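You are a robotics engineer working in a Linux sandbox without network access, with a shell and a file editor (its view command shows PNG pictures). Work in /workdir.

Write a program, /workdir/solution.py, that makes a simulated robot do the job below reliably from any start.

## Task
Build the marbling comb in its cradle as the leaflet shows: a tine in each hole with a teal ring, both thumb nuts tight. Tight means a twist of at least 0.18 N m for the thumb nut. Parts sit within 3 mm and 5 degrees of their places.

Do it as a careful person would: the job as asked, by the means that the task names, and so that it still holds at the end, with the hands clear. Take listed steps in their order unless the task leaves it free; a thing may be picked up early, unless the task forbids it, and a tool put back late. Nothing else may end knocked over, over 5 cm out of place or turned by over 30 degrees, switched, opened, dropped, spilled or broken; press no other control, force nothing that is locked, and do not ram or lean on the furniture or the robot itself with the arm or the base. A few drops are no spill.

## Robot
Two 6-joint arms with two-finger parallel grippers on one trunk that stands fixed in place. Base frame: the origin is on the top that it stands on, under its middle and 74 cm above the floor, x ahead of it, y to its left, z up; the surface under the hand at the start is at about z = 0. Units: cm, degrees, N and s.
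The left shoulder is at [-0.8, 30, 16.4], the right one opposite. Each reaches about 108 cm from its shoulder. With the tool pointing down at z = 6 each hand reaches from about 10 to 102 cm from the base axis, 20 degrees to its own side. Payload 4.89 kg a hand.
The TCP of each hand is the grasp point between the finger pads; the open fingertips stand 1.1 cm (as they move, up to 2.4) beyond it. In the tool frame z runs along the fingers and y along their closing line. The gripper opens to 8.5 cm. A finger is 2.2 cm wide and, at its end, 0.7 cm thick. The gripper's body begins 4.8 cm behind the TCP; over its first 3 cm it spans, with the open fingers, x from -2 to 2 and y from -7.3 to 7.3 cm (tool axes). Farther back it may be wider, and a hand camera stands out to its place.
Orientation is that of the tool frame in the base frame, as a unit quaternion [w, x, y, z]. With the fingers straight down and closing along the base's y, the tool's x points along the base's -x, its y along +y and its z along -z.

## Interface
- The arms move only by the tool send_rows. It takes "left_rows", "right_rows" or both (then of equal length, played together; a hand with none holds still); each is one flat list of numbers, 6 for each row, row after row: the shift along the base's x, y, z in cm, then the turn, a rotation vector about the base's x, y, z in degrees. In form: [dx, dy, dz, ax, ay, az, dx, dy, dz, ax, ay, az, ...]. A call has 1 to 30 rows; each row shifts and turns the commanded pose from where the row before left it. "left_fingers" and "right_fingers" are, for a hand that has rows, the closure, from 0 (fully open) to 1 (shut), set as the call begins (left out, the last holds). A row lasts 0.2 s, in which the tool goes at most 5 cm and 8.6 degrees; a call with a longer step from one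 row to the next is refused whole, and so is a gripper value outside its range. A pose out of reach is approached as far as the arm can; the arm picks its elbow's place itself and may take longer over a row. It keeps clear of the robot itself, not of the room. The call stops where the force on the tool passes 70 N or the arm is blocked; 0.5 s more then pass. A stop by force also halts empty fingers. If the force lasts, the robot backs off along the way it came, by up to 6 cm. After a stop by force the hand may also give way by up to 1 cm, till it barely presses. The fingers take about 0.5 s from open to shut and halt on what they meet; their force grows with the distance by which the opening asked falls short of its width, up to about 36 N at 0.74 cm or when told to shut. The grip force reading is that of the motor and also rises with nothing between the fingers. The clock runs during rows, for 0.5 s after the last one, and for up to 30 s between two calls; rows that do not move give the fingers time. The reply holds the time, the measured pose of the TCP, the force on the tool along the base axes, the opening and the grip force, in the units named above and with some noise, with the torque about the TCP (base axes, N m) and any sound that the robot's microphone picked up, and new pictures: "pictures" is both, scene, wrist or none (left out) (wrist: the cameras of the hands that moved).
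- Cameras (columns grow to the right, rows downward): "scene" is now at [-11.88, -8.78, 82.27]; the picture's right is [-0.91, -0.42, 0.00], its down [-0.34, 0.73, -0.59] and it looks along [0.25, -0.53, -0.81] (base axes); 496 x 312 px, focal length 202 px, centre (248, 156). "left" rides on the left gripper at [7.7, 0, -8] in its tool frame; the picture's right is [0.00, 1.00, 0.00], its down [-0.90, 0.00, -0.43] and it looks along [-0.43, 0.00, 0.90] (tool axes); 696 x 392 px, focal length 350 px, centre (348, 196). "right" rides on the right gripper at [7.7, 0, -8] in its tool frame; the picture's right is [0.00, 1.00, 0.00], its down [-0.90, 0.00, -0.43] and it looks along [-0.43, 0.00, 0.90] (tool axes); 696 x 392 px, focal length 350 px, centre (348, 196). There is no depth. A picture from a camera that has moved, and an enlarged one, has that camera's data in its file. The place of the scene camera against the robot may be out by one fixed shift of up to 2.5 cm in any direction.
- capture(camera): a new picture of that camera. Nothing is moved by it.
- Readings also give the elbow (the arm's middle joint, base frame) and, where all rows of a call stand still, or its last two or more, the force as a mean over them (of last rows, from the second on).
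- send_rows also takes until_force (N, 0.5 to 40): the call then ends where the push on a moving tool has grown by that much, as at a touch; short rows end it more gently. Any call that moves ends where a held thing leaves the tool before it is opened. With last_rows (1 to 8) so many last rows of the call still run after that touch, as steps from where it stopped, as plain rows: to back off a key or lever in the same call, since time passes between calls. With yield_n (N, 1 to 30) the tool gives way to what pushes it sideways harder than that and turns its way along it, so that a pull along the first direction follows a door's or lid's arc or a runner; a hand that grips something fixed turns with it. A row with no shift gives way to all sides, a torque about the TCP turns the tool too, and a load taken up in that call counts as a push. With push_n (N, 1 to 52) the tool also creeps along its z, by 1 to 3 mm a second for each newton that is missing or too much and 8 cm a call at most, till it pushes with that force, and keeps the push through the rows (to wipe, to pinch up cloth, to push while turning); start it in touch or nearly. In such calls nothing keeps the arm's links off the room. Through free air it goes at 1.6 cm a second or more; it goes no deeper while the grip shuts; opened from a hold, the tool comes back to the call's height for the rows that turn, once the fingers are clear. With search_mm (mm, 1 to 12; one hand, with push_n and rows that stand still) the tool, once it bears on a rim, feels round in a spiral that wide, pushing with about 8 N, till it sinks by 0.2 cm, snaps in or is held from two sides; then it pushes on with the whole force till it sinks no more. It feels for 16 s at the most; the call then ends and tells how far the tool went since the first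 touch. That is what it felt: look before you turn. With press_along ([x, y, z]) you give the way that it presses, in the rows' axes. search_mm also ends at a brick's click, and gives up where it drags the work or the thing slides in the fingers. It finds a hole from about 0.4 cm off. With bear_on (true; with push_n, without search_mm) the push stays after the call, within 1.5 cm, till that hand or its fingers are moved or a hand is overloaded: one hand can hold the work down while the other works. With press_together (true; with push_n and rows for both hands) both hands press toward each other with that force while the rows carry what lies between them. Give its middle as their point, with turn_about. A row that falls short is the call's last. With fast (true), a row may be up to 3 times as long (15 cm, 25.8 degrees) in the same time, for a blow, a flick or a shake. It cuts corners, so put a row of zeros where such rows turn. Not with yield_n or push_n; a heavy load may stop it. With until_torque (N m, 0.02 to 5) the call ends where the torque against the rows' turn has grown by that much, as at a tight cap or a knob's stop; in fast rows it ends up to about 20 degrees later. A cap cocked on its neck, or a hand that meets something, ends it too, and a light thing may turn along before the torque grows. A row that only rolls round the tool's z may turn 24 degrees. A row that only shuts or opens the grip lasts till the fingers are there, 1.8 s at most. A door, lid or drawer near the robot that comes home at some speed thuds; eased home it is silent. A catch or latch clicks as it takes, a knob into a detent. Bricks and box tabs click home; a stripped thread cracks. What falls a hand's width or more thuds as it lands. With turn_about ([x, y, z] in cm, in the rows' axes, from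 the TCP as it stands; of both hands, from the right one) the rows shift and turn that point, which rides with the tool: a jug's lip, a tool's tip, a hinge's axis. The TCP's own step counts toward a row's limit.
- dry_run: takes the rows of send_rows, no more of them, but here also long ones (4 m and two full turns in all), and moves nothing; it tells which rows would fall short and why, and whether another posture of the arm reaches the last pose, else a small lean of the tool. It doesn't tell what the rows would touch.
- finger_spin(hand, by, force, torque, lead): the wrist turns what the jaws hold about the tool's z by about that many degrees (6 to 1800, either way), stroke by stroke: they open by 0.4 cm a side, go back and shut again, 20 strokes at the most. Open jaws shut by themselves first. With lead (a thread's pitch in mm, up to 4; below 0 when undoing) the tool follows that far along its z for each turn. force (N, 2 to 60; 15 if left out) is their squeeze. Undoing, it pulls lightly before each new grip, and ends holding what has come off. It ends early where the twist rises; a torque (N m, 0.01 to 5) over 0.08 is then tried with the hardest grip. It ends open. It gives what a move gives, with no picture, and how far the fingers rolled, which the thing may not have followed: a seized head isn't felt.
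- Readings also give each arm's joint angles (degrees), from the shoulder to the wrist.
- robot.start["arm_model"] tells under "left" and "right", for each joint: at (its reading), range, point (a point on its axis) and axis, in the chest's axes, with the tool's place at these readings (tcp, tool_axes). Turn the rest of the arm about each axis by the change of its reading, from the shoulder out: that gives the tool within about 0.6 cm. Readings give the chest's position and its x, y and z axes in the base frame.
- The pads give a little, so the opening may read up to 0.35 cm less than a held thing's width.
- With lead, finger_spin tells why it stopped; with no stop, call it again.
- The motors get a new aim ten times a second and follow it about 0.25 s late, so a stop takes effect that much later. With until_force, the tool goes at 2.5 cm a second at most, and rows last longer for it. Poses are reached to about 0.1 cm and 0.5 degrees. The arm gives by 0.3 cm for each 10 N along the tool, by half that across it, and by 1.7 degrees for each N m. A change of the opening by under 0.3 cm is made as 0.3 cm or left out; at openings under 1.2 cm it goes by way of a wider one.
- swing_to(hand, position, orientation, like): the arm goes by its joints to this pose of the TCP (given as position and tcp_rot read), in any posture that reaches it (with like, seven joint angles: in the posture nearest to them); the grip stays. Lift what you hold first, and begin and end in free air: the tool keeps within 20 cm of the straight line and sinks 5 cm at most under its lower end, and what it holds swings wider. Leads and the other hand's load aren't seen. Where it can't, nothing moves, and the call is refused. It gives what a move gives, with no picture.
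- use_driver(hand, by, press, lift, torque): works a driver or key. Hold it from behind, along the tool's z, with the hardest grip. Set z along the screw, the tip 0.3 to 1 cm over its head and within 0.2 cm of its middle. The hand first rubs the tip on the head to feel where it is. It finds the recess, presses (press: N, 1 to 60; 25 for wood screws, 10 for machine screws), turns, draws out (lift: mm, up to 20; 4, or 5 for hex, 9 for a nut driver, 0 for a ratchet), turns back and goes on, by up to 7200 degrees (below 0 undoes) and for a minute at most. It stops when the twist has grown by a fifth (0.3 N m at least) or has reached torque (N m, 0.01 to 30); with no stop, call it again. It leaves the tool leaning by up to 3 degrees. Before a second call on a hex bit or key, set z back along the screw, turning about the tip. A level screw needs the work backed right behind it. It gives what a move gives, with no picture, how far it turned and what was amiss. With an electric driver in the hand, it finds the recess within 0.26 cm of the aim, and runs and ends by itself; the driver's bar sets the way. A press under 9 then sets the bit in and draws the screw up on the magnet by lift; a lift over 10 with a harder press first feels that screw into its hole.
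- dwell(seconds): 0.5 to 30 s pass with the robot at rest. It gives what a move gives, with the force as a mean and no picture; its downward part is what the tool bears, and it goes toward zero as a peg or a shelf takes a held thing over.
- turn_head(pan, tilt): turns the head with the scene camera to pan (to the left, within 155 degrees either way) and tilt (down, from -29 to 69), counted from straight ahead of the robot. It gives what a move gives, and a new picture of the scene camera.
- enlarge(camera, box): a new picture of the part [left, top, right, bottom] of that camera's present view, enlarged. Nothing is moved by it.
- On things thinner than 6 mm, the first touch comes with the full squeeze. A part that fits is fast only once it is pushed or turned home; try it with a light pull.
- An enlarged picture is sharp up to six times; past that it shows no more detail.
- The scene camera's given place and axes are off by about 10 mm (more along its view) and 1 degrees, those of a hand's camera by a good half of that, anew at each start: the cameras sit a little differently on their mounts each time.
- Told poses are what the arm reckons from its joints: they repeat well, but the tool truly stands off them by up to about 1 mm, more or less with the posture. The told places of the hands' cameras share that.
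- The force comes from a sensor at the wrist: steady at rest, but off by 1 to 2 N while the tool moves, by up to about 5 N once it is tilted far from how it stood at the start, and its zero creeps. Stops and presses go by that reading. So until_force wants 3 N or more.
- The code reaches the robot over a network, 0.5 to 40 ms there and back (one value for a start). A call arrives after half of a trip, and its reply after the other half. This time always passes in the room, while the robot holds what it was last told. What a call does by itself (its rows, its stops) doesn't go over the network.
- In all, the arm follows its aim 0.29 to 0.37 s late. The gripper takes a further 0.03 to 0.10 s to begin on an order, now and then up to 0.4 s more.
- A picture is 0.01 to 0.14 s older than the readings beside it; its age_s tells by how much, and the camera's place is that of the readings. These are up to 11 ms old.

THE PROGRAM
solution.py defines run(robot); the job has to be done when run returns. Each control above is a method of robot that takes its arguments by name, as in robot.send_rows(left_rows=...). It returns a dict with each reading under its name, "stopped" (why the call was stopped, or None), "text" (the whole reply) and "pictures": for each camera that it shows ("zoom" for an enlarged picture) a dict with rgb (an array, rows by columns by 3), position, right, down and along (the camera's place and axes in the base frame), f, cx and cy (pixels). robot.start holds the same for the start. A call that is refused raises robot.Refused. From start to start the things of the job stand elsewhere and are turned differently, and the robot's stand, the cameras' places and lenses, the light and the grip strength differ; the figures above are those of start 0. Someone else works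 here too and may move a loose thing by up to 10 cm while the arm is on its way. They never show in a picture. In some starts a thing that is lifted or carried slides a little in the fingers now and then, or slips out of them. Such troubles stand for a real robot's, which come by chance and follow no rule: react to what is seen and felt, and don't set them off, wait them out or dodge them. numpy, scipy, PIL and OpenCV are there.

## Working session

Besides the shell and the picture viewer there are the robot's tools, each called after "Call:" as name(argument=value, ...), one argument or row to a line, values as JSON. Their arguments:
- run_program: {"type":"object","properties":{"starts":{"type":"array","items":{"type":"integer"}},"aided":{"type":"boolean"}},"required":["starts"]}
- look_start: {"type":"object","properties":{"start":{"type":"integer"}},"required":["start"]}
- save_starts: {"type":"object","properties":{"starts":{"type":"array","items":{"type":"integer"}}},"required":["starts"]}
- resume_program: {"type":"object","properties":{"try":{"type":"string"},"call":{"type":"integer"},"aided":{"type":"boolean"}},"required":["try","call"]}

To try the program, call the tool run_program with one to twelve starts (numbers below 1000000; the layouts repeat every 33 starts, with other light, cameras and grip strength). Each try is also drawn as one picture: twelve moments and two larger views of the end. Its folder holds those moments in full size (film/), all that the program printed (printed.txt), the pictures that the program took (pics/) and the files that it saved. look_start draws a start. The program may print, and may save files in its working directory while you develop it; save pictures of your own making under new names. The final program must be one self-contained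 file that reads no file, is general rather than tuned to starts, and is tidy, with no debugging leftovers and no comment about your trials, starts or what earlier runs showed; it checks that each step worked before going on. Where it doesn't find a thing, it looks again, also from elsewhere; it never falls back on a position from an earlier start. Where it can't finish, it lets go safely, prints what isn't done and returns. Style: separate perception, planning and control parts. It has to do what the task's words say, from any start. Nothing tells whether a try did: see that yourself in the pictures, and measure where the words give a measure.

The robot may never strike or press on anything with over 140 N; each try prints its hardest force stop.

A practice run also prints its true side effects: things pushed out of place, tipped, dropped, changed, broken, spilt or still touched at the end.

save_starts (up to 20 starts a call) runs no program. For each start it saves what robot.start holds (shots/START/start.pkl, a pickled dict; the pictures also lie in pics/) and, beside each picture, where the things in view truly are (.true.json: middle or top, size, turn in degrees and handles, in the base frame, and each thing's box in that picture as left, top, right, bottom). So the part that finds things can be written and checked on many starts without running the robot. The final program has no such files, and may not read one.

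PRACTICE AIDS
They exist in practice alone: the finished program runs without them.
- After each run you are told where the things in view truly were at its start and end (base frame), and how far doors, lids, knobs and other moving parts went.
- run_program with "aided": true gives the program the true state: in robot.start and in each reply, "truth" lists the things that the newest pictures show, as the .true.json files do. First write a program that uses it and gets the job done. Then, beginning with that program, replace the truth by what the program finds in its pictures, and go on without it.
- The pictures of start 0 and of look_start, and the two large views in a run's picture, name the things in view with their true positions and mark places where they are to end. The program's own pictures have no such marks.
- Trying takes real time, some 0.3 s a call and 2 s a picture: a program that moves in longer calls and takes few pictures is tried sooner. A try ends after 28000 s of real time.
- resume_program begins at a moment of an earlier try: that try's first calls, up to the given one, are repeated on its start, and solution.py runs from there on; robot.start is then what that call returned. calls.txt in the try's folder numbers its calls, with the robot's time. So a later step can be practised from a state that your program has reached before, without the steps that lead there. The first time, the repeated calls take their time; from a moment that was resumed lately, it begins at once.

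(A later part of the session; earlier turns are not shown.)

```bash
cd /workdir/dev; wc -l parts/*; cat parts/10_geometry* parts/20_robot* parts/30_parts*
```

```text
   204 parts/10_geometry.py
   139 parts/20_robot.py
   329 parts/30_parts.py
   308 parts/40_perception.py
   100 parts/45_stock.py
    47 parts/46_checks.py
    76 parts/47_locate.py
   423 parts/50_planning.py
   213 parts/60_control.py
   612 parts/70_job.py
  2451 total
"""Builds the marbling comb in its cradle: spine, tines, handle bar, thumb nuts.

Sections: geometry, robot model, parts, perception, planning, control, job.
Units are cm, degrees, N and N m.  A pose is a 4 x 4 matrix in the base frame;
most functions also take whole arrays of poses.
"""

from contextlib import contextmanager
from dataclasses import dataclass, field, replace
from functools import cache
from itertools import cycle, islice, product

import cv2
import numpy as np
from scipy.ndimage import gaussian_filter1d, map_coordinates
from scipy.optimize import linear_sum_assignment
from scipy.sparse.csgraph import dijkstra
from scipy.spatial import ConvexHull
from scipy.spatial.transform import Rotation


class Failure(Exception):
    """A step did not work out."""


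class Moved(Failure):
    """A thing is no longer where it was seen."""


class Dropped(Failure):
    """The held part has left the fingers."""


# =============================================================================
# Geometry
# =============================================================================

UP = np.array([0.0, 0.0, 1.0])


def vec(x, y, z):
    return np.stack(np.broadcast_arrays(x, y, z), -1).astype(float)


def dot(a, b):
    return np.einsum("...i,...i->...", a, b)


def norm(a):
    return np.sqrt(dot(a, a))


def unit(a):
    return a / (norm(a)[..., None] + 1e-12)


def frame(axes, origin):
    shape = np.broadcast_shapes(np.shape(axes)[:-2], np.shape(origin)[:-1])
    pose = np.zeros(shape + (4, 4))
    pose[..., :3, :3], pose[..., :3, 3], pose[..., 3, 3] = axes, origin, 1.0
    return pose


def shift(x=0.0, y=0.0, z=0.0):
    return frame(np.eye(3), vec(x, y, z))


def twist(step):
    """The pose for a shift and a rotation vector, six numbers in all."""
    step = np.asarray(step, float)
    turns = Rotation.from_rotvec(step[..., 3:].reshape(-1, 3), degrees=True)
    return frame(turns.as_matrix().reshape(step.shape[:-1] + (3, 3)), step[..., :3])


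def turn(x=0.0, y=0.0, z=0.0):
    rotation = vec(x, y, z)
    return twist(np.concatenate([0 * rotation, rotation], -1))


def flat(x, y, yaw=0.0, z=0.0):
    """An upright pose."""
    return shift(x, y, z) @ turn(z=yaw)


def inverse(pose):
    return np.linalg.inv(pose)


def origin(pose):
    return pose[..., :3, 3]


def yaw_of(pose):
    return np.degrees(np.arctan2(pose[..., 1, 0], pose[..., 0, 0]))


def tilt_of(pose):
    return np.degrees(np.arccos(np.clip(pose[..., 2, 2], -1, 1)))


def carry(pose, points):
    """Points (n x 3) given in a frame, as seen from outside it."""
    return np.asarray(points, float) @ np.swapaxes(pose[..., :3, :3], -1, -2) + pose[..., None, :3, 3]


def step_between(start, end):
    """Shift and rotation vector, in base axes, that lead from one pose to another."""
    axes = end[..., :3, :3] @ np.swapaxes(start[..., :3, :3], -1, -2)
    rotation = Rotation.from_matrix(axes.reshape(-1, 3, 3)).as_rotvec(degrees=True)
    return np.concatenate([origin(end) - origin(start), rotation.reshape(axes.shape[:-1])], -1)


def between(start, end, fractions):
    """Poses on the straight way from start to end."""
    steps = np.asarray(fractions)[:, None] * step_between(start, end)
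    return frame(twist(steps)[:, :3, :3] @ start[:3, :3], origin(start) + steps[:, :3])


def grid(*axes):
    """Every combination of the given values, one flat array for each axis."""
    return [a.ravel() for a in np.meshgrid(*axes, indexing="ij")]


def segment_distance(a, b, c, d):
    """Distance between the segments a-b and c-d."""
    u, v, w = b - a, d - c, a - c
    uu, uv, vv, uw, vw = dot(u, u) + 1e-9, dot(u, v), dot(v, v) + 1e-9, dot(u, w), dot(v, w)
    s = np.clip((uv * vw - vv * uw) / (uu * vv - uv * uv + 1e-9), 0, 1)
    t = np.clip((uv * s + vw) / vv, 0, 1)
    s = np.clip((uv * t - uw) / uu, 0, 1)
    return norm(w + s[..., None] * u - t[..., None] * v)


@dataclass
class Capsules:
    """Rounded rods from a to b (... x k x 3) with k radii."""

    a: np.ndarray
    b: np.ndarray
    radius: np.ndarray

    @classmethod
    def of(cls, rods):
        ends = np.broadcast_arrays(*[np.asarray(end, float) for rod in rods for end in rod[:2]])
        return cls(np.stack(ends[0::2], -2), np.stack(ends[1::2], -2), np.array([rod[2] for rod in rods], float))

    def rods(self):
        return [(self.a[..., k, :], self.b[..., k, :], r) for k, r in enumerate(self.radius)]

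    def __add__(self, other):
        return Capsules.of(self.rods() + other.rods())

    def __getitem__(self, index):
        return Capsules(self.a[..., index, :], self.b[..., index, :], self.radius[index])

    def moved(self, pose):
        return Capsules(carry(pose, self.a), carry(pose, self.b), self.radius)

    def gaps(self, other):
        """For each of these rods, the gap to the nearest of the other ones."""
        distance = segment_distance(self.a[..., :, None, :], self.b[..., :, None, :],
                                    other.a[..., None, :, :], other.b[..., None, :, :])
        return (distance - other.radius).min(-1) - self.radius

    def spheres(self):
        """Centres and radii of balls strung closely along the rods."""
        centres, radii = [], []
        for a, b, radius in self.rods():
            count = int(np.ceil(np.nanmax(norm(b - a), initial=0.0) / max(radius, 0.6))) + 1
            centres.append(a[..., None, :] + np.linspace(0, 1, count)[:, None] * (b - a)[..., None, :])
            radii += [radius] * count
        return np.concatenate(centres, -2), np.array(radii)


@dataclass
class Box:
    """A block with its middle at pose and the given half sizes."""

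    pose: np.ndarray
    half: np.ndarray

    @classmethod
    def standing(cls, length, width, bottom, top, x=0.0, y=0.0):
        return cls(shift(x, y, (bottom + top) / 2), np.array([length, width, top - bottom]) / 2)

    def moved(self, pose):
        return Box(pose @ self.pose, self.half)

    def local(self, points):
        return (points - origin(self.pose)) @ self.pose[:3, :3]

    def distance(self, points):
        over = np.abs(self.local(points)) - self.half
        return norm(np.maximum(over, 0)) + np.minimum(over.max(-1), 0)

    def blocks(self, eye, points):
        """Whether the block lies between the eye and each point."""
        start = self.local(eye)
        way = self.local(points) - start + 1e-9
        near, far = (-self.half - start) / way, (self.half - start) / way
        enter, leave = np.minimum(near, far).max(-1), np.maximum(near, far).min(-1)
        return (enter < leave) & (leave > 0) & (enter < 1)


# =============================================================================
# Robot model
# =============================================================================

SIDES = ("left", "right")
OTHER = {"left": "right", "right": "left"}
FULL_OPENING = 8.5
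CAMERA = frame(np.array([[0, -0.902, -0.431], [1, 0, 0], [0, -0.431, 0.902]]), [7.7, 0, -8])
HEAD_COLUMN = Capsules.of([((0, 0, 0), (0, 0, 4.7), 4.5), ((-7, 0, 9), (4, 0, 9), 1.5),
                           ((0, 0, 10), (-14, 0, 70), 1.0), ((-4, 0, 10), (-14.5, 0, 70), 1.5),
                           ((-13, 0, 76), (-13, 0, 84), 10.0)])
KEEP_OUT = 1.0  # the robot's own control holds its links this far apart, or up to 1.2 more


def finger_reach(opening):
    """How far the fingertips stand beyond the TCP."""
    return float(np.interp(opening, [0, 1.3, 2.5, 4.25, 6.5, 8.5], [2.42, 2.45, 2.39, 2.24, 1.8, 1.12]))


def finger_boxes(opening):
    """The fingers and the links behind them, in the tool frame."""
    tip, side = finger_reach(opening), opening / 2
    return [box for s in (-1, 1) for box in (
        Box.standing(2.2, 0.75, tip - 4.0, tip, y=s * (side + 0.375)),
        Box.standing(2.2, 1.6, tip - 6.0, tip - 1.8, y=s * (side + 0.8)),
        Box.standing(3.9, 5.6, -9.0, tip - 5.0, y=s * (side / 2 + 3.2)))]


def hand_shape(opening):
    """The hand at its true size, in the tool frame: the four fingertip rods first."""
    tip, side = finger_reach(opening), opening / 2
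    span = 4.6 + 0.12 * opening
    rods = [((x, s * (side + 0.37), tip - 0.37), (x, s * (side + 0.37), tip - 2.4), 0.42)
            for s in (-1, 1) for x in (-0.73, 0.73)]
    for s in (-1, 1):
        rods += [((0, s * (side + 0.7), tip - 2.8), (0, s * (side + 1.4), tip - 5.2), 1.2),
                 ((0, s * (side + 1.4), tip - 5.8), (0, s * span, -6.5), 1.9)]
    rods += [((0, -span, -7.5), (0, span, -7.5), 2.0), ((0, 0, -9.6), (0, 0, -14), 5.4),
             ((7.9, -1, -10), (7.9, 1, -10), 2.6)]
    return Capsules.of(rods)


def hand_keep_out(opening):
    """The hand as the robot's own control keeps it clear of the robot."""
    span, side, tip = 4.1 + 0.24 * opening, opening / 2, finger_reach(opening) - 1.6
    return Capsules.of([((0, 0, -14), (0, 0, -9.9), 4.3), ((0, -span, -6.2), (0, span, -6.2), 1.2),
                        ((0, side + 1, -4), (0, side, tip), 0.7), ((0, -side - 1, -4), (0, -side, tip), 0.7),
                        ((7.9, 0, -10.5), (7.9, 0, -10.5), 1.2)])


class Arm:
    """Kinematics and shape of one arm, elbow up and wrist over the hand.

    The left arm mirrors the right one, so both are reckoned as a right arm.
    """

    SHOULDER = np.array([6.0, -42.0, 16.4])
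    UPPER, FORE, OFFSET, LINK, HAND = 42.5, 39.2, 13.4, 10.0, 24.2
    LOWEST = np.array([-170.0, -95, 2, -66, -170, -175])
    HIGHEST = np.array([170.0, 112, 164, 273, 170, 175])
    # Links: foot, column, shoulder, its bulge, upper arm, elbow, forearm and three at the wrist.
    SOLID = np.array([9.5, 6.3, 7.3, 7.8, 5.0, 6.9, 3.8, 5.4, 3.9, 4.3])  # radii at which they bump into things
    VISIBLE = np.array([7.6, 6.0, 6.0, 5.0, 5.0, 6.0, 4.0, 4.2, 4.2, 4.2])
    ROOT, MOVING, WRIST, SHOULDERS, OUTER = slice(0, 5), slice(2, None), slice(7, None), slice(2, 4), slice(4, None)

    def __init__(self, side):
        self.mirror = np.array([1.0, 1.0 if side == "right" else -1.0, 1.0])
        self.foot = self.SHOULDER * self.mirror * [1, 1, 0]

    @staticmethod
    def _axes(heading, pitch):
        """Directions aside from the arm's plane, and forward and down in it."""
        ahead, aside = vec(np.cos(heading), np.sin(heading), 0), vec(-np.sin(heading), np.cos(heading), 0)
        cos, sin = np.cos(pitch)[..., None], np.sin(pitch)[..., None]
        return aside, cos * ahead - sin * UP, -sin * ahead - cos * UP

    def _chain(self, joints):
        q = np.radians(np.moveaxis(np.asarray(joints, float), -1, 0))
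        elbow = self.SHOULDER - self.UPPER * self._axes(q[0], q[1])[2]
        wrist = elbow - self.FORE * self._axes(q[0], q[1] + q[2])[2]
        aside, forward, down = self._axes(q[0], q[1] + q[2] - q[3])
        cos5, sin5, cos6, sin6 = (f(a)[..., None] for a in q[4:] for f in (np.cos, np.sin))
        z = sin5 * down + cos5 * aside
        x = sin6 * (sin5 * aside - cos5 * down) - cos6 * forward
        return elbow, wrist, aside, forward, x, z

    def pose(self, joints):
        _, wrist, aside, forward, x, z = self._chain(joints)
        place = wrist + self.OFFSET * aside + self.LINK * forward + self.HAND * z
        x, z = x * self.mirror, z * self.mirror
        return frame(np.stack([x, np.cross(z, x), z], -1), place * self.mirror)

    def joints(self, pose):
        """The joint angles for a pose of the TCP; not-a-number where it is out of reach."""
        x, z = pose[..., :3, 0] * self.mirror, pose[..., :3, 2] * self.mirror
        reach = origin(pose) * self.mirror - self.HAND * z - self.SHOULDER
        with np.errstate(invalid="ignore", divide="ignore"):
            heading = np.arctan2(reach[..., 1], reach[..., 0]) - np.arcsin(self.OFFSET / norm(reach[..., :2]))
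            heading = (heading + np.pi) % (2 * np.pi) - np.pi
            aside, ahead, _ = self._axes(heading, np.zeros_like(heading))
            pitch = np.arctan2(-dot(z, ahead), -z[..., 2])
            _, forward, down = self._axes(heading, pitch)
            q5 = np.arccos(np.clip(dot(z, aside), -1, 1))
            q6 = np.arctan2(dot(x, aside) * np.sin(q5) - dot(x, down) * np.cos(q5), -dot(x, forward))
            wrist = reach - self.LINK * forward
            out, up = dot(wrist, ahead), wrist[..., 2]
            q3 = np.arccos((out ** 2 + up ** 2 - self.UPPER ** 2 - self.FORE ** 2) / (2 * self.UPPER * self.FORE))
            q2 = np.arctan2(out, up) - np.arctan2(self.FORE * np.sin(q3), self.UPPER + self.FORE * np.cos(q3))
        return np.degrees(np.stack([heading, q2, q3, q2 + q3 - pitch, q5, q6], -1))

    def links(self, joints, radii=SOLID):
        elbow, wrist, aside, forward, _, z = self._chain(joints)
        shoulder, turning = self.SHOULDER, wrist + self.OFFSET * aside
        hand, root, along = turning + self.LINK * forward, shoulder + 13.8 * aside, unit(elbow - shoulder)
        ends = [(shoulder - 16.4 * UP, shoulder - 12.6 * UP), (shoulder - 16 * UP, shoulder + 1.5 * UP),
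                (shoulder + 3.8 * aside, shoulder + 15.8 * aside), (root - along, root + 3 * along),
                (root, elbow + 13.8 * aside),
                (elbow + 2.7 * aside, elbow + 16 * aside), (elbow + 0.7 * aside, wrist + 0.7 * aside),
                (wrist - 1.3 * aside, wrist + 12.7 * aside), (turning - forward, hand + forward),
                (hand - 1.8 * z, hand + 8.2 * z)]
        return Capsules.of([(a * self.mirror, b * self.mirror, r) for (a, b), r in zip(ends, radii)])

    def slack(self, joints):
        """About how many cm the arm stands from its joint stops and singular postures."""
        _, wrist, _, forward, _, _ = self._chain(joints)
        out = dot(wrist + self.LINK * forward - self.SHOULDER, self._axes(np.radians(joints[..., 0]), np.zeros(()))[1])
        stops = np.minimum(joints - self.LOWEST, self.HIGHEST - joints).min(-1)
        return np.min([(stops - 1.5) / 1.5, (joints[..., 2] - 14) / 5, (60 - np.abs(joints[..., 4] - 90)) / 4,
                       (out - 7) / 2], 0)


ARMS = {side: Arm(side) for side in SIDES}


def tool_axes(yaw, lean):
    """Fingers down, the camera facing along yaw; then leant so that the fingers point that way."""
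    return turn(z=yaw) @ turn(y=180 - np.asarray(lean, float))


# =============================================================================
# Parts
# =============================================================================

SEAT_HEIGHT, GUIDE_HEIGHT = 4.8, 1.0  # the cradle bears the spine at this height, between guides
SPINE_TOP, BAR_TOP = 1.4, 1.2
STUD_X, STUD_TOP = 10.4, 4.8
SHANK, HEAD, TINE_TOP = 4.8, 5.3, 5.8
LYING_TILT = 6.5  # of a tine that lies on its tip and its head
HOLDER_FLOOR, HOLDER_TOP = 0.4, 2.8
NUT_TOP = 1.4
NUT_CATCH = 0.6  # how far a nut slips over its stud before the thread begins
BAR_SEAT = SPINE_TOP + TINE_TOP - SHANK  # the bar lies on the tines' heads
NUT_DOWN = BAR_SEAT + BAR_TOP
PITCH, FACE = 0.1, 45.0  # of the thread; from one face of the nut to the next
HOLES = [(x, y) for x in np.arange(-7.5, 8, 3) for y in (-0.9, 0.9)]
HOLDER_HOLES = [(x, 0.0) for x in (-4.0, 0.0, 4.0)]
STUDS = (-STUD_X, STUD_X)


def oblong(length, width, z, x=0.0, y=0.0):
    return vec(x + length / 2 * np.array([1, 1, -1, -1]), y + width / 2 * np.array([1, -1, -1, 1]), z)


def circle(radius, z, x=0.0, y=0.0, count=24):
    angles = np.arange(count) * 2 * np.pi / count
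    return vec(x + radius * np.cos(angles), y + radius * np.sin(angles), z)


def dots(xs, ys, z):
    return vec(*grid(xs, ys), z)


def rim(length, width, z, spacing):
    """Points round an oblong."""
    xs, ys = (np.linspace(-size / 2, size / 2, int(size / spacing) + 2) for size in (length, width))
    return np.concatenate([dots(xs[1:-1], ys[[0, -1]], z), dots(xs[[0, -1]], ys, z)])


class Solid:
    """A convex piece or a flat mark whose outline is looked for in pictures.

    The cue names what sets it off from what lies around it; a telling outline has to show.
    Some pieces stand out only once the thing is tilted.
    """

    def __init__(self, cue, *layers, telling=True, from_tilt=0.0):
        self.cue, self.corners, self.telling, self.from_tilt = cue, np.concatenate(layers), telling, from_tilt
        self.flat = len(layers) == 1


@dataclass
class Marks:
    """Points of a thing at rest that have a paint (weight over 0), or beside it that have not (below 0)."""

    paint: str
    points: np.ndarray
    weight: float


@dataclass(eq=False)
class Hold:
    """A way to have a part between the pads, reckoned for the part in that pose on the table."""

    width: float
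    opening: float
    lowest: float  # height of the fingertips
    offsets: tuple  # along the table's x
    leans: tuple = (0, 12, -12, 22, -22, 32, -32, 42, -42, 52)
    lie: np.ndarray = field(default_factory=shift)
    kind: "Kind" = None

    @property
    def usual(self):
        return self is self.kind.holds[0]


@dataclass(eq=False)
class Kind:
    name: str
    size: float  # half its length
    period: float  # it looks the same after a turn by this much; 0 if it is round
    solids: list
    boxes: list
    marks: list = field(default_factory=list)
    rest: np.ndarray = field(default_factory=shift)  # its pose as it lies on the table
    chance: float = 0.72  # a picture may bear out so much of its outlines by chance
    holds: tuple = ()  # the usual one, then those for a part that has fallen
    rods: Capsules = None  # its rough shape, if it is loose
    touch: float = 0.0  # a push that tells that it has met something
    tumbles: np.ndarray = field(default_factory=lambda: shift(z=[0.0]))  # how it may be turned after a fall
    tilts: tuple = (0,)  # those in which it can lie on the table by itself
    halfway: np.ndarray = ()  # poses to leave it in on the table, if one hold cannot turn it the right way up

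    def __post_init__(self):
        for hold in self.holds:
            hold.kind = self

    def headings(self, step):
        """The ways that it can be turned as it lies on the table."""
        return np.arange(0, 360 if tilt_of(self.rest) > 1 else self.period or step, step)

    def middle(self, pose):
        return origin(pose @ self.boxes[0].pose)

    def corners(self, pose):
        return carry(pose, np.concatenate([solid.corners for solid in self.solids]))

    def lowest(self, pose):
        return self.corners(pose)[:, 2].min()


def plank_rods(z):
    return [((-11.4, y, z), (11.4, y, z), z + 0.1) for y in (-1.35, 0, 1.35)]


def on_edge(thickness):
    return shift(0, thickness / 2, 2) @ turn(x=90)


PLANK_DOTS = [0, -3, 3, -6, 6, -9, 9, -11.3, 11.3], [0, -1.2, 1.2]
PLANK_TUMBLES = turn(x=[0, 30, -30, 60, -60, 90, -90, 115, -115, 180])
TIPPED = shift(y=[-2, 2]) @ turn(x=[45, -45]) @ shift(y=[2, -2])  # let go from here, a plank settles the right way up
UPSIDE_DOWN, ON_RIM = shift(z=NUT_TOP) @ turn(y=180), shift(-0.87, 0, 1.3) @ turn(y=90)
LYING = shift(z=0.655) @ turn(y=LYING_TILT - 90) @ turn(z=180) @ shift(z=-HEAD)
STEEP, SLANTING = (0, 20, -20), (0, 22, -22, 35, -35, 44, -44, 54)

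SPINE = Kind(
    "spine", 12.0, 180,
    solids=[Solid("warm", oblong(24, 4, 0), oblong(24, 4, SPINE_TOP))]
    + [Solid("dark", circle(0.22, SPINE_TOP, x, y), telling=False) for x, y in HOLES]
    + [Solid("cool", circle(0.74, SPINE_TOP, x, y), telling=False) for x, y in HOLES]
    + [Solid("cool", circle(0.3, SPINE_TOP, x), circle(0.3, STUD_TOP - 0.15, x), circle(0.18, STUD_TOP, x),
             telling=False) for x in STUDS],
    boxes=[Box.standing(24, 4, 0, SPINE_TOP)] + [Box.standing(0.6, 0.6, SPINE_TOP, STUD_TOP, x) for x in STUDS],
    marks=[Marks("wood", dots(*PLANK_DOTS, SPINE_TOP), 1.0), Marks("wood", rim(26.4, 6.4, 0.7, 3), -1.0),
           Marks("teal", vec(*np.transpose(HOLES), SPINE_TOP), 1.0)],
    holds=(Hold(4.0, 5.6, 0.25, (0, -2.5, 2.5)),
           Hold(SPINE_TOP, 3.2, 2.3, (0, -3, 3, -6, 6), STEEP, on_edge(SPINE_TOP)),
           Hold(0.6, 2.4, SPINE_TOP + 0.4, (0,), STEEP, turn(z=90) @ shift(x=STUD_X))),
    rods=Capsules.of(plank_rods(SPINE_TOP / 2) + [((x, 0, SPINE_TOP), (x, 0, STUD_TOP - 0.3), 0.4) for x in STUDS]),
    touch=12.0, tumbles=PLANK_TUMBLES, tilts=(0, 90, 118.6), halfway=TIPPED)

BAR = Kind(
    "handle bar", 12.0, 180,
    solids=[Solid("warm", oblong(24, 4, 0), oblong(24, 4, BAR_TOP)),
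            Solid("any", oblong(10.8, 2.2, BAR_TOP), oblong(10.8, 2.2, 3.3), oblong(10.2, 1.6, 3.6),
                  telling=False, from_tilt=40)]
    + [Solid("dark", circle(0.36, BAR_TOP, x), telling=False) for x in STUDS],
    boxes=[Box.standing(24, 4, 0, BAR_TOP), Box.standing(10.8, 2.2, BAR_TOP, 3.6)],
    marks=[Marks("walnut", dots(*PLANK_DOTS, BAR_TOP), 1.0), Marks("walnut", rim(26.4, 6.4, 0.6, 3), -1.0)],
    holds=(Hold(2.2, 4.2, BAR_TOP + 0.4, (0, -2, 2, -3.6, 3.6)), Hold(3.6, 5.2, 2.0, (0, -3, 3), STEEP, on_edge(3.6))),
    rods=Capsules.of(plank_rods(BAR_TOP / 2) + [((-4.4, 0, 2.5), (4.4, 0, 2.5), 1.2)]),
    touch=8.0, tumbles=PLANK_TUMBLES, tilts=(0, 90, 110.5), halfway=TIPPED)

NUT = Kind(
    "thumb nut", 1.3, 0,
    solids=[Solid("warm", circle(1.21, 0.35), circle(1.3, 0.45), circle(1.3, NUT_TOP - 0.1), circle(1.21, NUT_TOP)),
            Solid("dark", circle(0.34, NUT_TOP)), Solid("dark", circle(0.34, 0)),
            Solid("any", circle(0.65, 0), circle(0.65, 0.2), telling=False)],
    boxes=[Box.standing(2.5, 2.5, 0, NUT_TOP)],
    marks=[Marks("brass", circle(0.8, 1.0, count=8), 1.0), Marks("brass", circle(2.4, 0.7, count=10), -1.0)],
    holds=(Hold(2.6, 3.8, 0.25, (0,)), Hold(2.6, 3.8, 0.22, (0,), SLANTING, UPSIDE_DOWN),
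           Hold(2.6, 3.8, 0.4, (0, -0.45, 0.45), SLANTING, ON_RIM)),
    rods=Capsules.of([((0, 0, 0.7), (0, 0, 0.7), 1.4)]), touch=6.0,
    tumbles=np.concatenate([turn(y=[0, 180])]
                           + [turn(z=np.arange(0, 360, 45)) @ turn(y=tilt) for tilt in (45, 90, 135)]),
    tilts=(0, 90, 180), halfway=turn(z=np.arange(0, 360, 30)) @ ON_RIM)

TINE = Kind(
    "tine", 2.9, 0,
    solids=[Solid("any", circle(0.6, SHANK), circle(0.6, TINE_TOP - 0.1), circle(0.5, TINE_TOP)),
            Solid("any", circle(0.08, 0), circle(0.2, 0.5), circle(0.2, SHANK)),
            Solid("any", circle(0.51, TINE_TOP), telling=False)],
    boxes=[Box.standing(1.15, 1.15, SHANK, TINE_TOP), Box.standing(0.4, 0.4, 0, SHANK)],
    marks=[Marks("gleam", dots([0, -0.3, 0.4], [0, -0.25, 0.25], 1.2), 0.5),
           Marks("wire", np.linspace((1.0, 0, 0.55), (4.8, 0, 0.15), 9), 0.5),
           Marks("wire", np.concatenate([dots([1.5, 2.5, 3.5, 4.5], [-0.8, 0.8], 0.2),
                                         dots([6.0, 6.7], [0], 0.1)]), -0.5),
           Marks("gleam", circle(1.25, 0.6, count=10)[1:], -0.5)],
    rest=LYING,
    holds=(Hold(1.2, 2.4, SHANK - 0.1, (0,)), Hold(1.2, 2.2, 0.25, (0, -0.6, 0.6), STEEP, LYING),
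           Hold(0.4, 1.7, 0.19, (2.0, 2.8, 3.5), STEEP, LYING)),
    rods=Capsules.of([((0, 0, 0.3), (0, 0, HEAD), 0.4)]), touch=4.0, tilts=(90 - LYING_TILT,))

HOLDER = Kind(
    "tine holder", 5.8, 180,
    solids=[Solid("warm", oblong(11.6, 5.4, 0), oblong(11.6, 5.4, HOLDER_TOP))],
    boxes=[Box.standing(11.6, 5.4, 0, HOLDER_TOP)],
    marks=[Marks("wood", dots([-2, 2, -5, 5], [0, -1.9, 1.9], HOLDER_TOP), 1.0),
           Marks("wood", rim(14.6, 8.4, 1.4, 2.5), -1.0)],
    rods=Capsules.of([((-4.4, y, 1.4), (4.4, y, 1.4), 1.4) for y in (-1.3, 1.3)]))

GUIDES = [guide for s in (-1, 1) for guide in (
    (0.8, 5.8, s * 12.45, 0), (2.8, 0.8, s * 10.6, -2.45), (2.8, 0.8, s * 10.6, 2.45))]
CRADLE = Kind(
    "cradle", 14.5, 180,
    solids=[Solid("dark", oblong(28.95, 8, 0), oblong(28.95, 8, 0.95))]
    + [Solid("cool", oblong(length, width, SEAT_HEIGHT, x, y), oblong(length, width, SEAT_HEIGHT + 0.55, x, y),
             oblong(length - 0.5, width - 0.5, SEAT_HEIGHT + GUIDE_HEIGHT, x, y)) for length, width, x, y in GUIDES]
    + [Solid("light", circle(0.36, 1.0, x, y), telling=False) for x in (-13.72, 13.72) for y in (-3, 3)],
    boxes=[Box.standing(29, 8, 0, 1.0)] + [Box.standing(3.6, 5.8, 1.0, SEAT_HEIGHT, x) for x in (-11.05, 11.05)]
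    + [Box.standing(length, width, SEAT_HEIGHT, SEAT_HEIGHT + GUIDE_HEIGHT, x, y) for length, width, x, y in GUIDES],
    marks=[Marks("slate", dots([0, -4, 4, -8, 8, -13, 13], [0, -3, 3], 1.0), 1.0),
           Marks("slate", rim(32, 11, 0.4, 4), -1.0),
           Marks("blue", np.concatenate([dots([-12.45, 12.45], [-2, 0, 2], 5.4),
                                         dots([-11.2, -10, 10, 11.2], [-2.45, 2.45], 5.4)]), 1.0)])


def on_board(*points):
    """Points of the leaflet's page, from the middle of its foot."""
    return carry(BOARD, vec(*np.transpose(points), 0))


BOARD = shift(y=-9.9) @ turn(x=60)
LEAFLET = Kind(
    "leaflet", 21.0, 360,
    solids=[Solid("paper", on_board((-21, 0.7), (21, 0.7), (21, 30.7), (-21, 30.7)), telling=False),
            Solid("dark", on_board((5.8, 5.1), (19.6, 5.1), (19.6, 8.9), (5.8, 8.9))),
            Solid("dark", on_board((-9.4, 7), (2.8, 4), (4.3, 6.3), (3, 8.9), (-0.1, 10.2), (-4.8, 11.1), (-8, 10.6))),
            Solid("dark", on_board((-19.6, 20.6), (-11.5, 18.7), (-10.6, 20.3), (-11.4, 21.4), (-19, 22.8)),
                  telling=False)],
    boxes=[Box.standing(42, 30.7, -4, 0, y=15.35).moved(BOARD), Box.standing(42, 10.6, 0, 15, y=4.4)],
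    marks=[Marks("ink", on_board((10, 7), (15, 7), (6.8, 7), (18.6, 7), (12.5, 5.9), (12.5, 8.1), (-7.5, 7.4),
                                 (-4, 6.7), (1.5, 5.4), (-2.5, 9.5), (-18.3, 21.2), (-15, 20.4), (-12, 20)), 1.0),
           Marks("ink", on_board((8, 3), (13, 3), (18, 3), (8, 11), (13, 11), (18, 11), (-7, 4), (-2, 3), (2, 12),
                                 (-5, 13), (-11, 8), (-17, 17), (-12, 16.5), (-14, 24), (3, 16), (12, 16)), -1.0)],
    chance=0.6)


@dataclass(eq=False)
class Thing:
    """Something on the table; it moves along with the thing that it sits in."""

    kind: Kind
    local: np.ndarray
    base: "Thing" = None

    @property
    def pose(self):
        return self.local if self.base is None else self.base.pose @ self.local

    def put(self, pose):
        self.local = pose if self.base is None else inverse(self.base.pose) @ pose

    def boxes(self):
        return [box.moved(self.pose) for box in self.kind.boxes]

    def middle(self):
        return self.kind.middle(self.pose)


@dataclass
class Seat:
    """A place for a part: in a base or, without one, on the table."""

    base: Thing
    local: np.ndarray
    depth: float = 0.0  # how far the part sinks into it
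    falls: tuple = (0.0,)  # the last of that way, which it may go by itself where the fingers have no room

    @property
    def pose(self):
        return self.local if self.base is None else self.base.pose @ self.local


def holder_seats(holder):
    return [Seat(holder, shift(x, y, HOLDER_FLOOR), HOLDER_TOP - HOLDER_FLOOR, (0.15, 0.45))
            for x, y in HOLDER_HOLES]


def spine_seat(cradle):
    return Seat(cradle, shift(z=SEAT_HEIGHT), GUIDE_HEIGHT)


def tine_seats(spine, holes):
    return [Seat(spine, shift(x, y, SPINE_TOP - SHANK), SHANK, (0.45, 0.95, 1.35)) for x, y in holes]


def bar_seat(spine):
    return Seat(spine, shift(z=BAR_SEAT), STUD_TOP - BAR_SEAT)


def nut_seats(spine):
    return [Seat(spine, shift(x, 0, STUD_TOP - NUT_CATCH), NUT_CATCH) for x in STUDS]


class World:
    """What is known to stand on the table."""

    def __init__(self):
        self.things = []
        self.lost = {}  # things that are not where they were, and near which point they were last
        self.bare = np.zeros((0, 3))  # points, 1 cm apart, at which nothing unknown stands

    def all(self, kind):
        return [thing for thing in self.things if thing.kind is kind]

    def boxes(self, but=()):
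        return [box for thing in self.things if thing not in but for box in thing.boxes()]

    def lose(self, thing, near):
        self.things = [other for other in self.things if other is not thing]
        self.lost[thing] = near

    def place(self, thing, base, local):
        thing.base, thing.local = base, local
        self.lost.pop(thing, None)
        if thing not in self.things:
            self.things.append(thing)

    @contextmanager
    def supposing(self, without=(), added=()):
        things = self.things
        self.things = [thing for thing in things if thing not in without] + list(added)
        try:
            yield
        finally:
            self.things = things

    def supposing_built(self, parts):
        """The world with these parts in the place of those of their kinds."""
        return self.supposing([thing for part in parts for thing in self.all(part.kind)], parts)

    def occupant(self, seat):
        return next((thing for thing in self.things if thing.base is seat.base
                     and norm(origin(thing.local) - origin(seat.local)) < 1.0), None)
```

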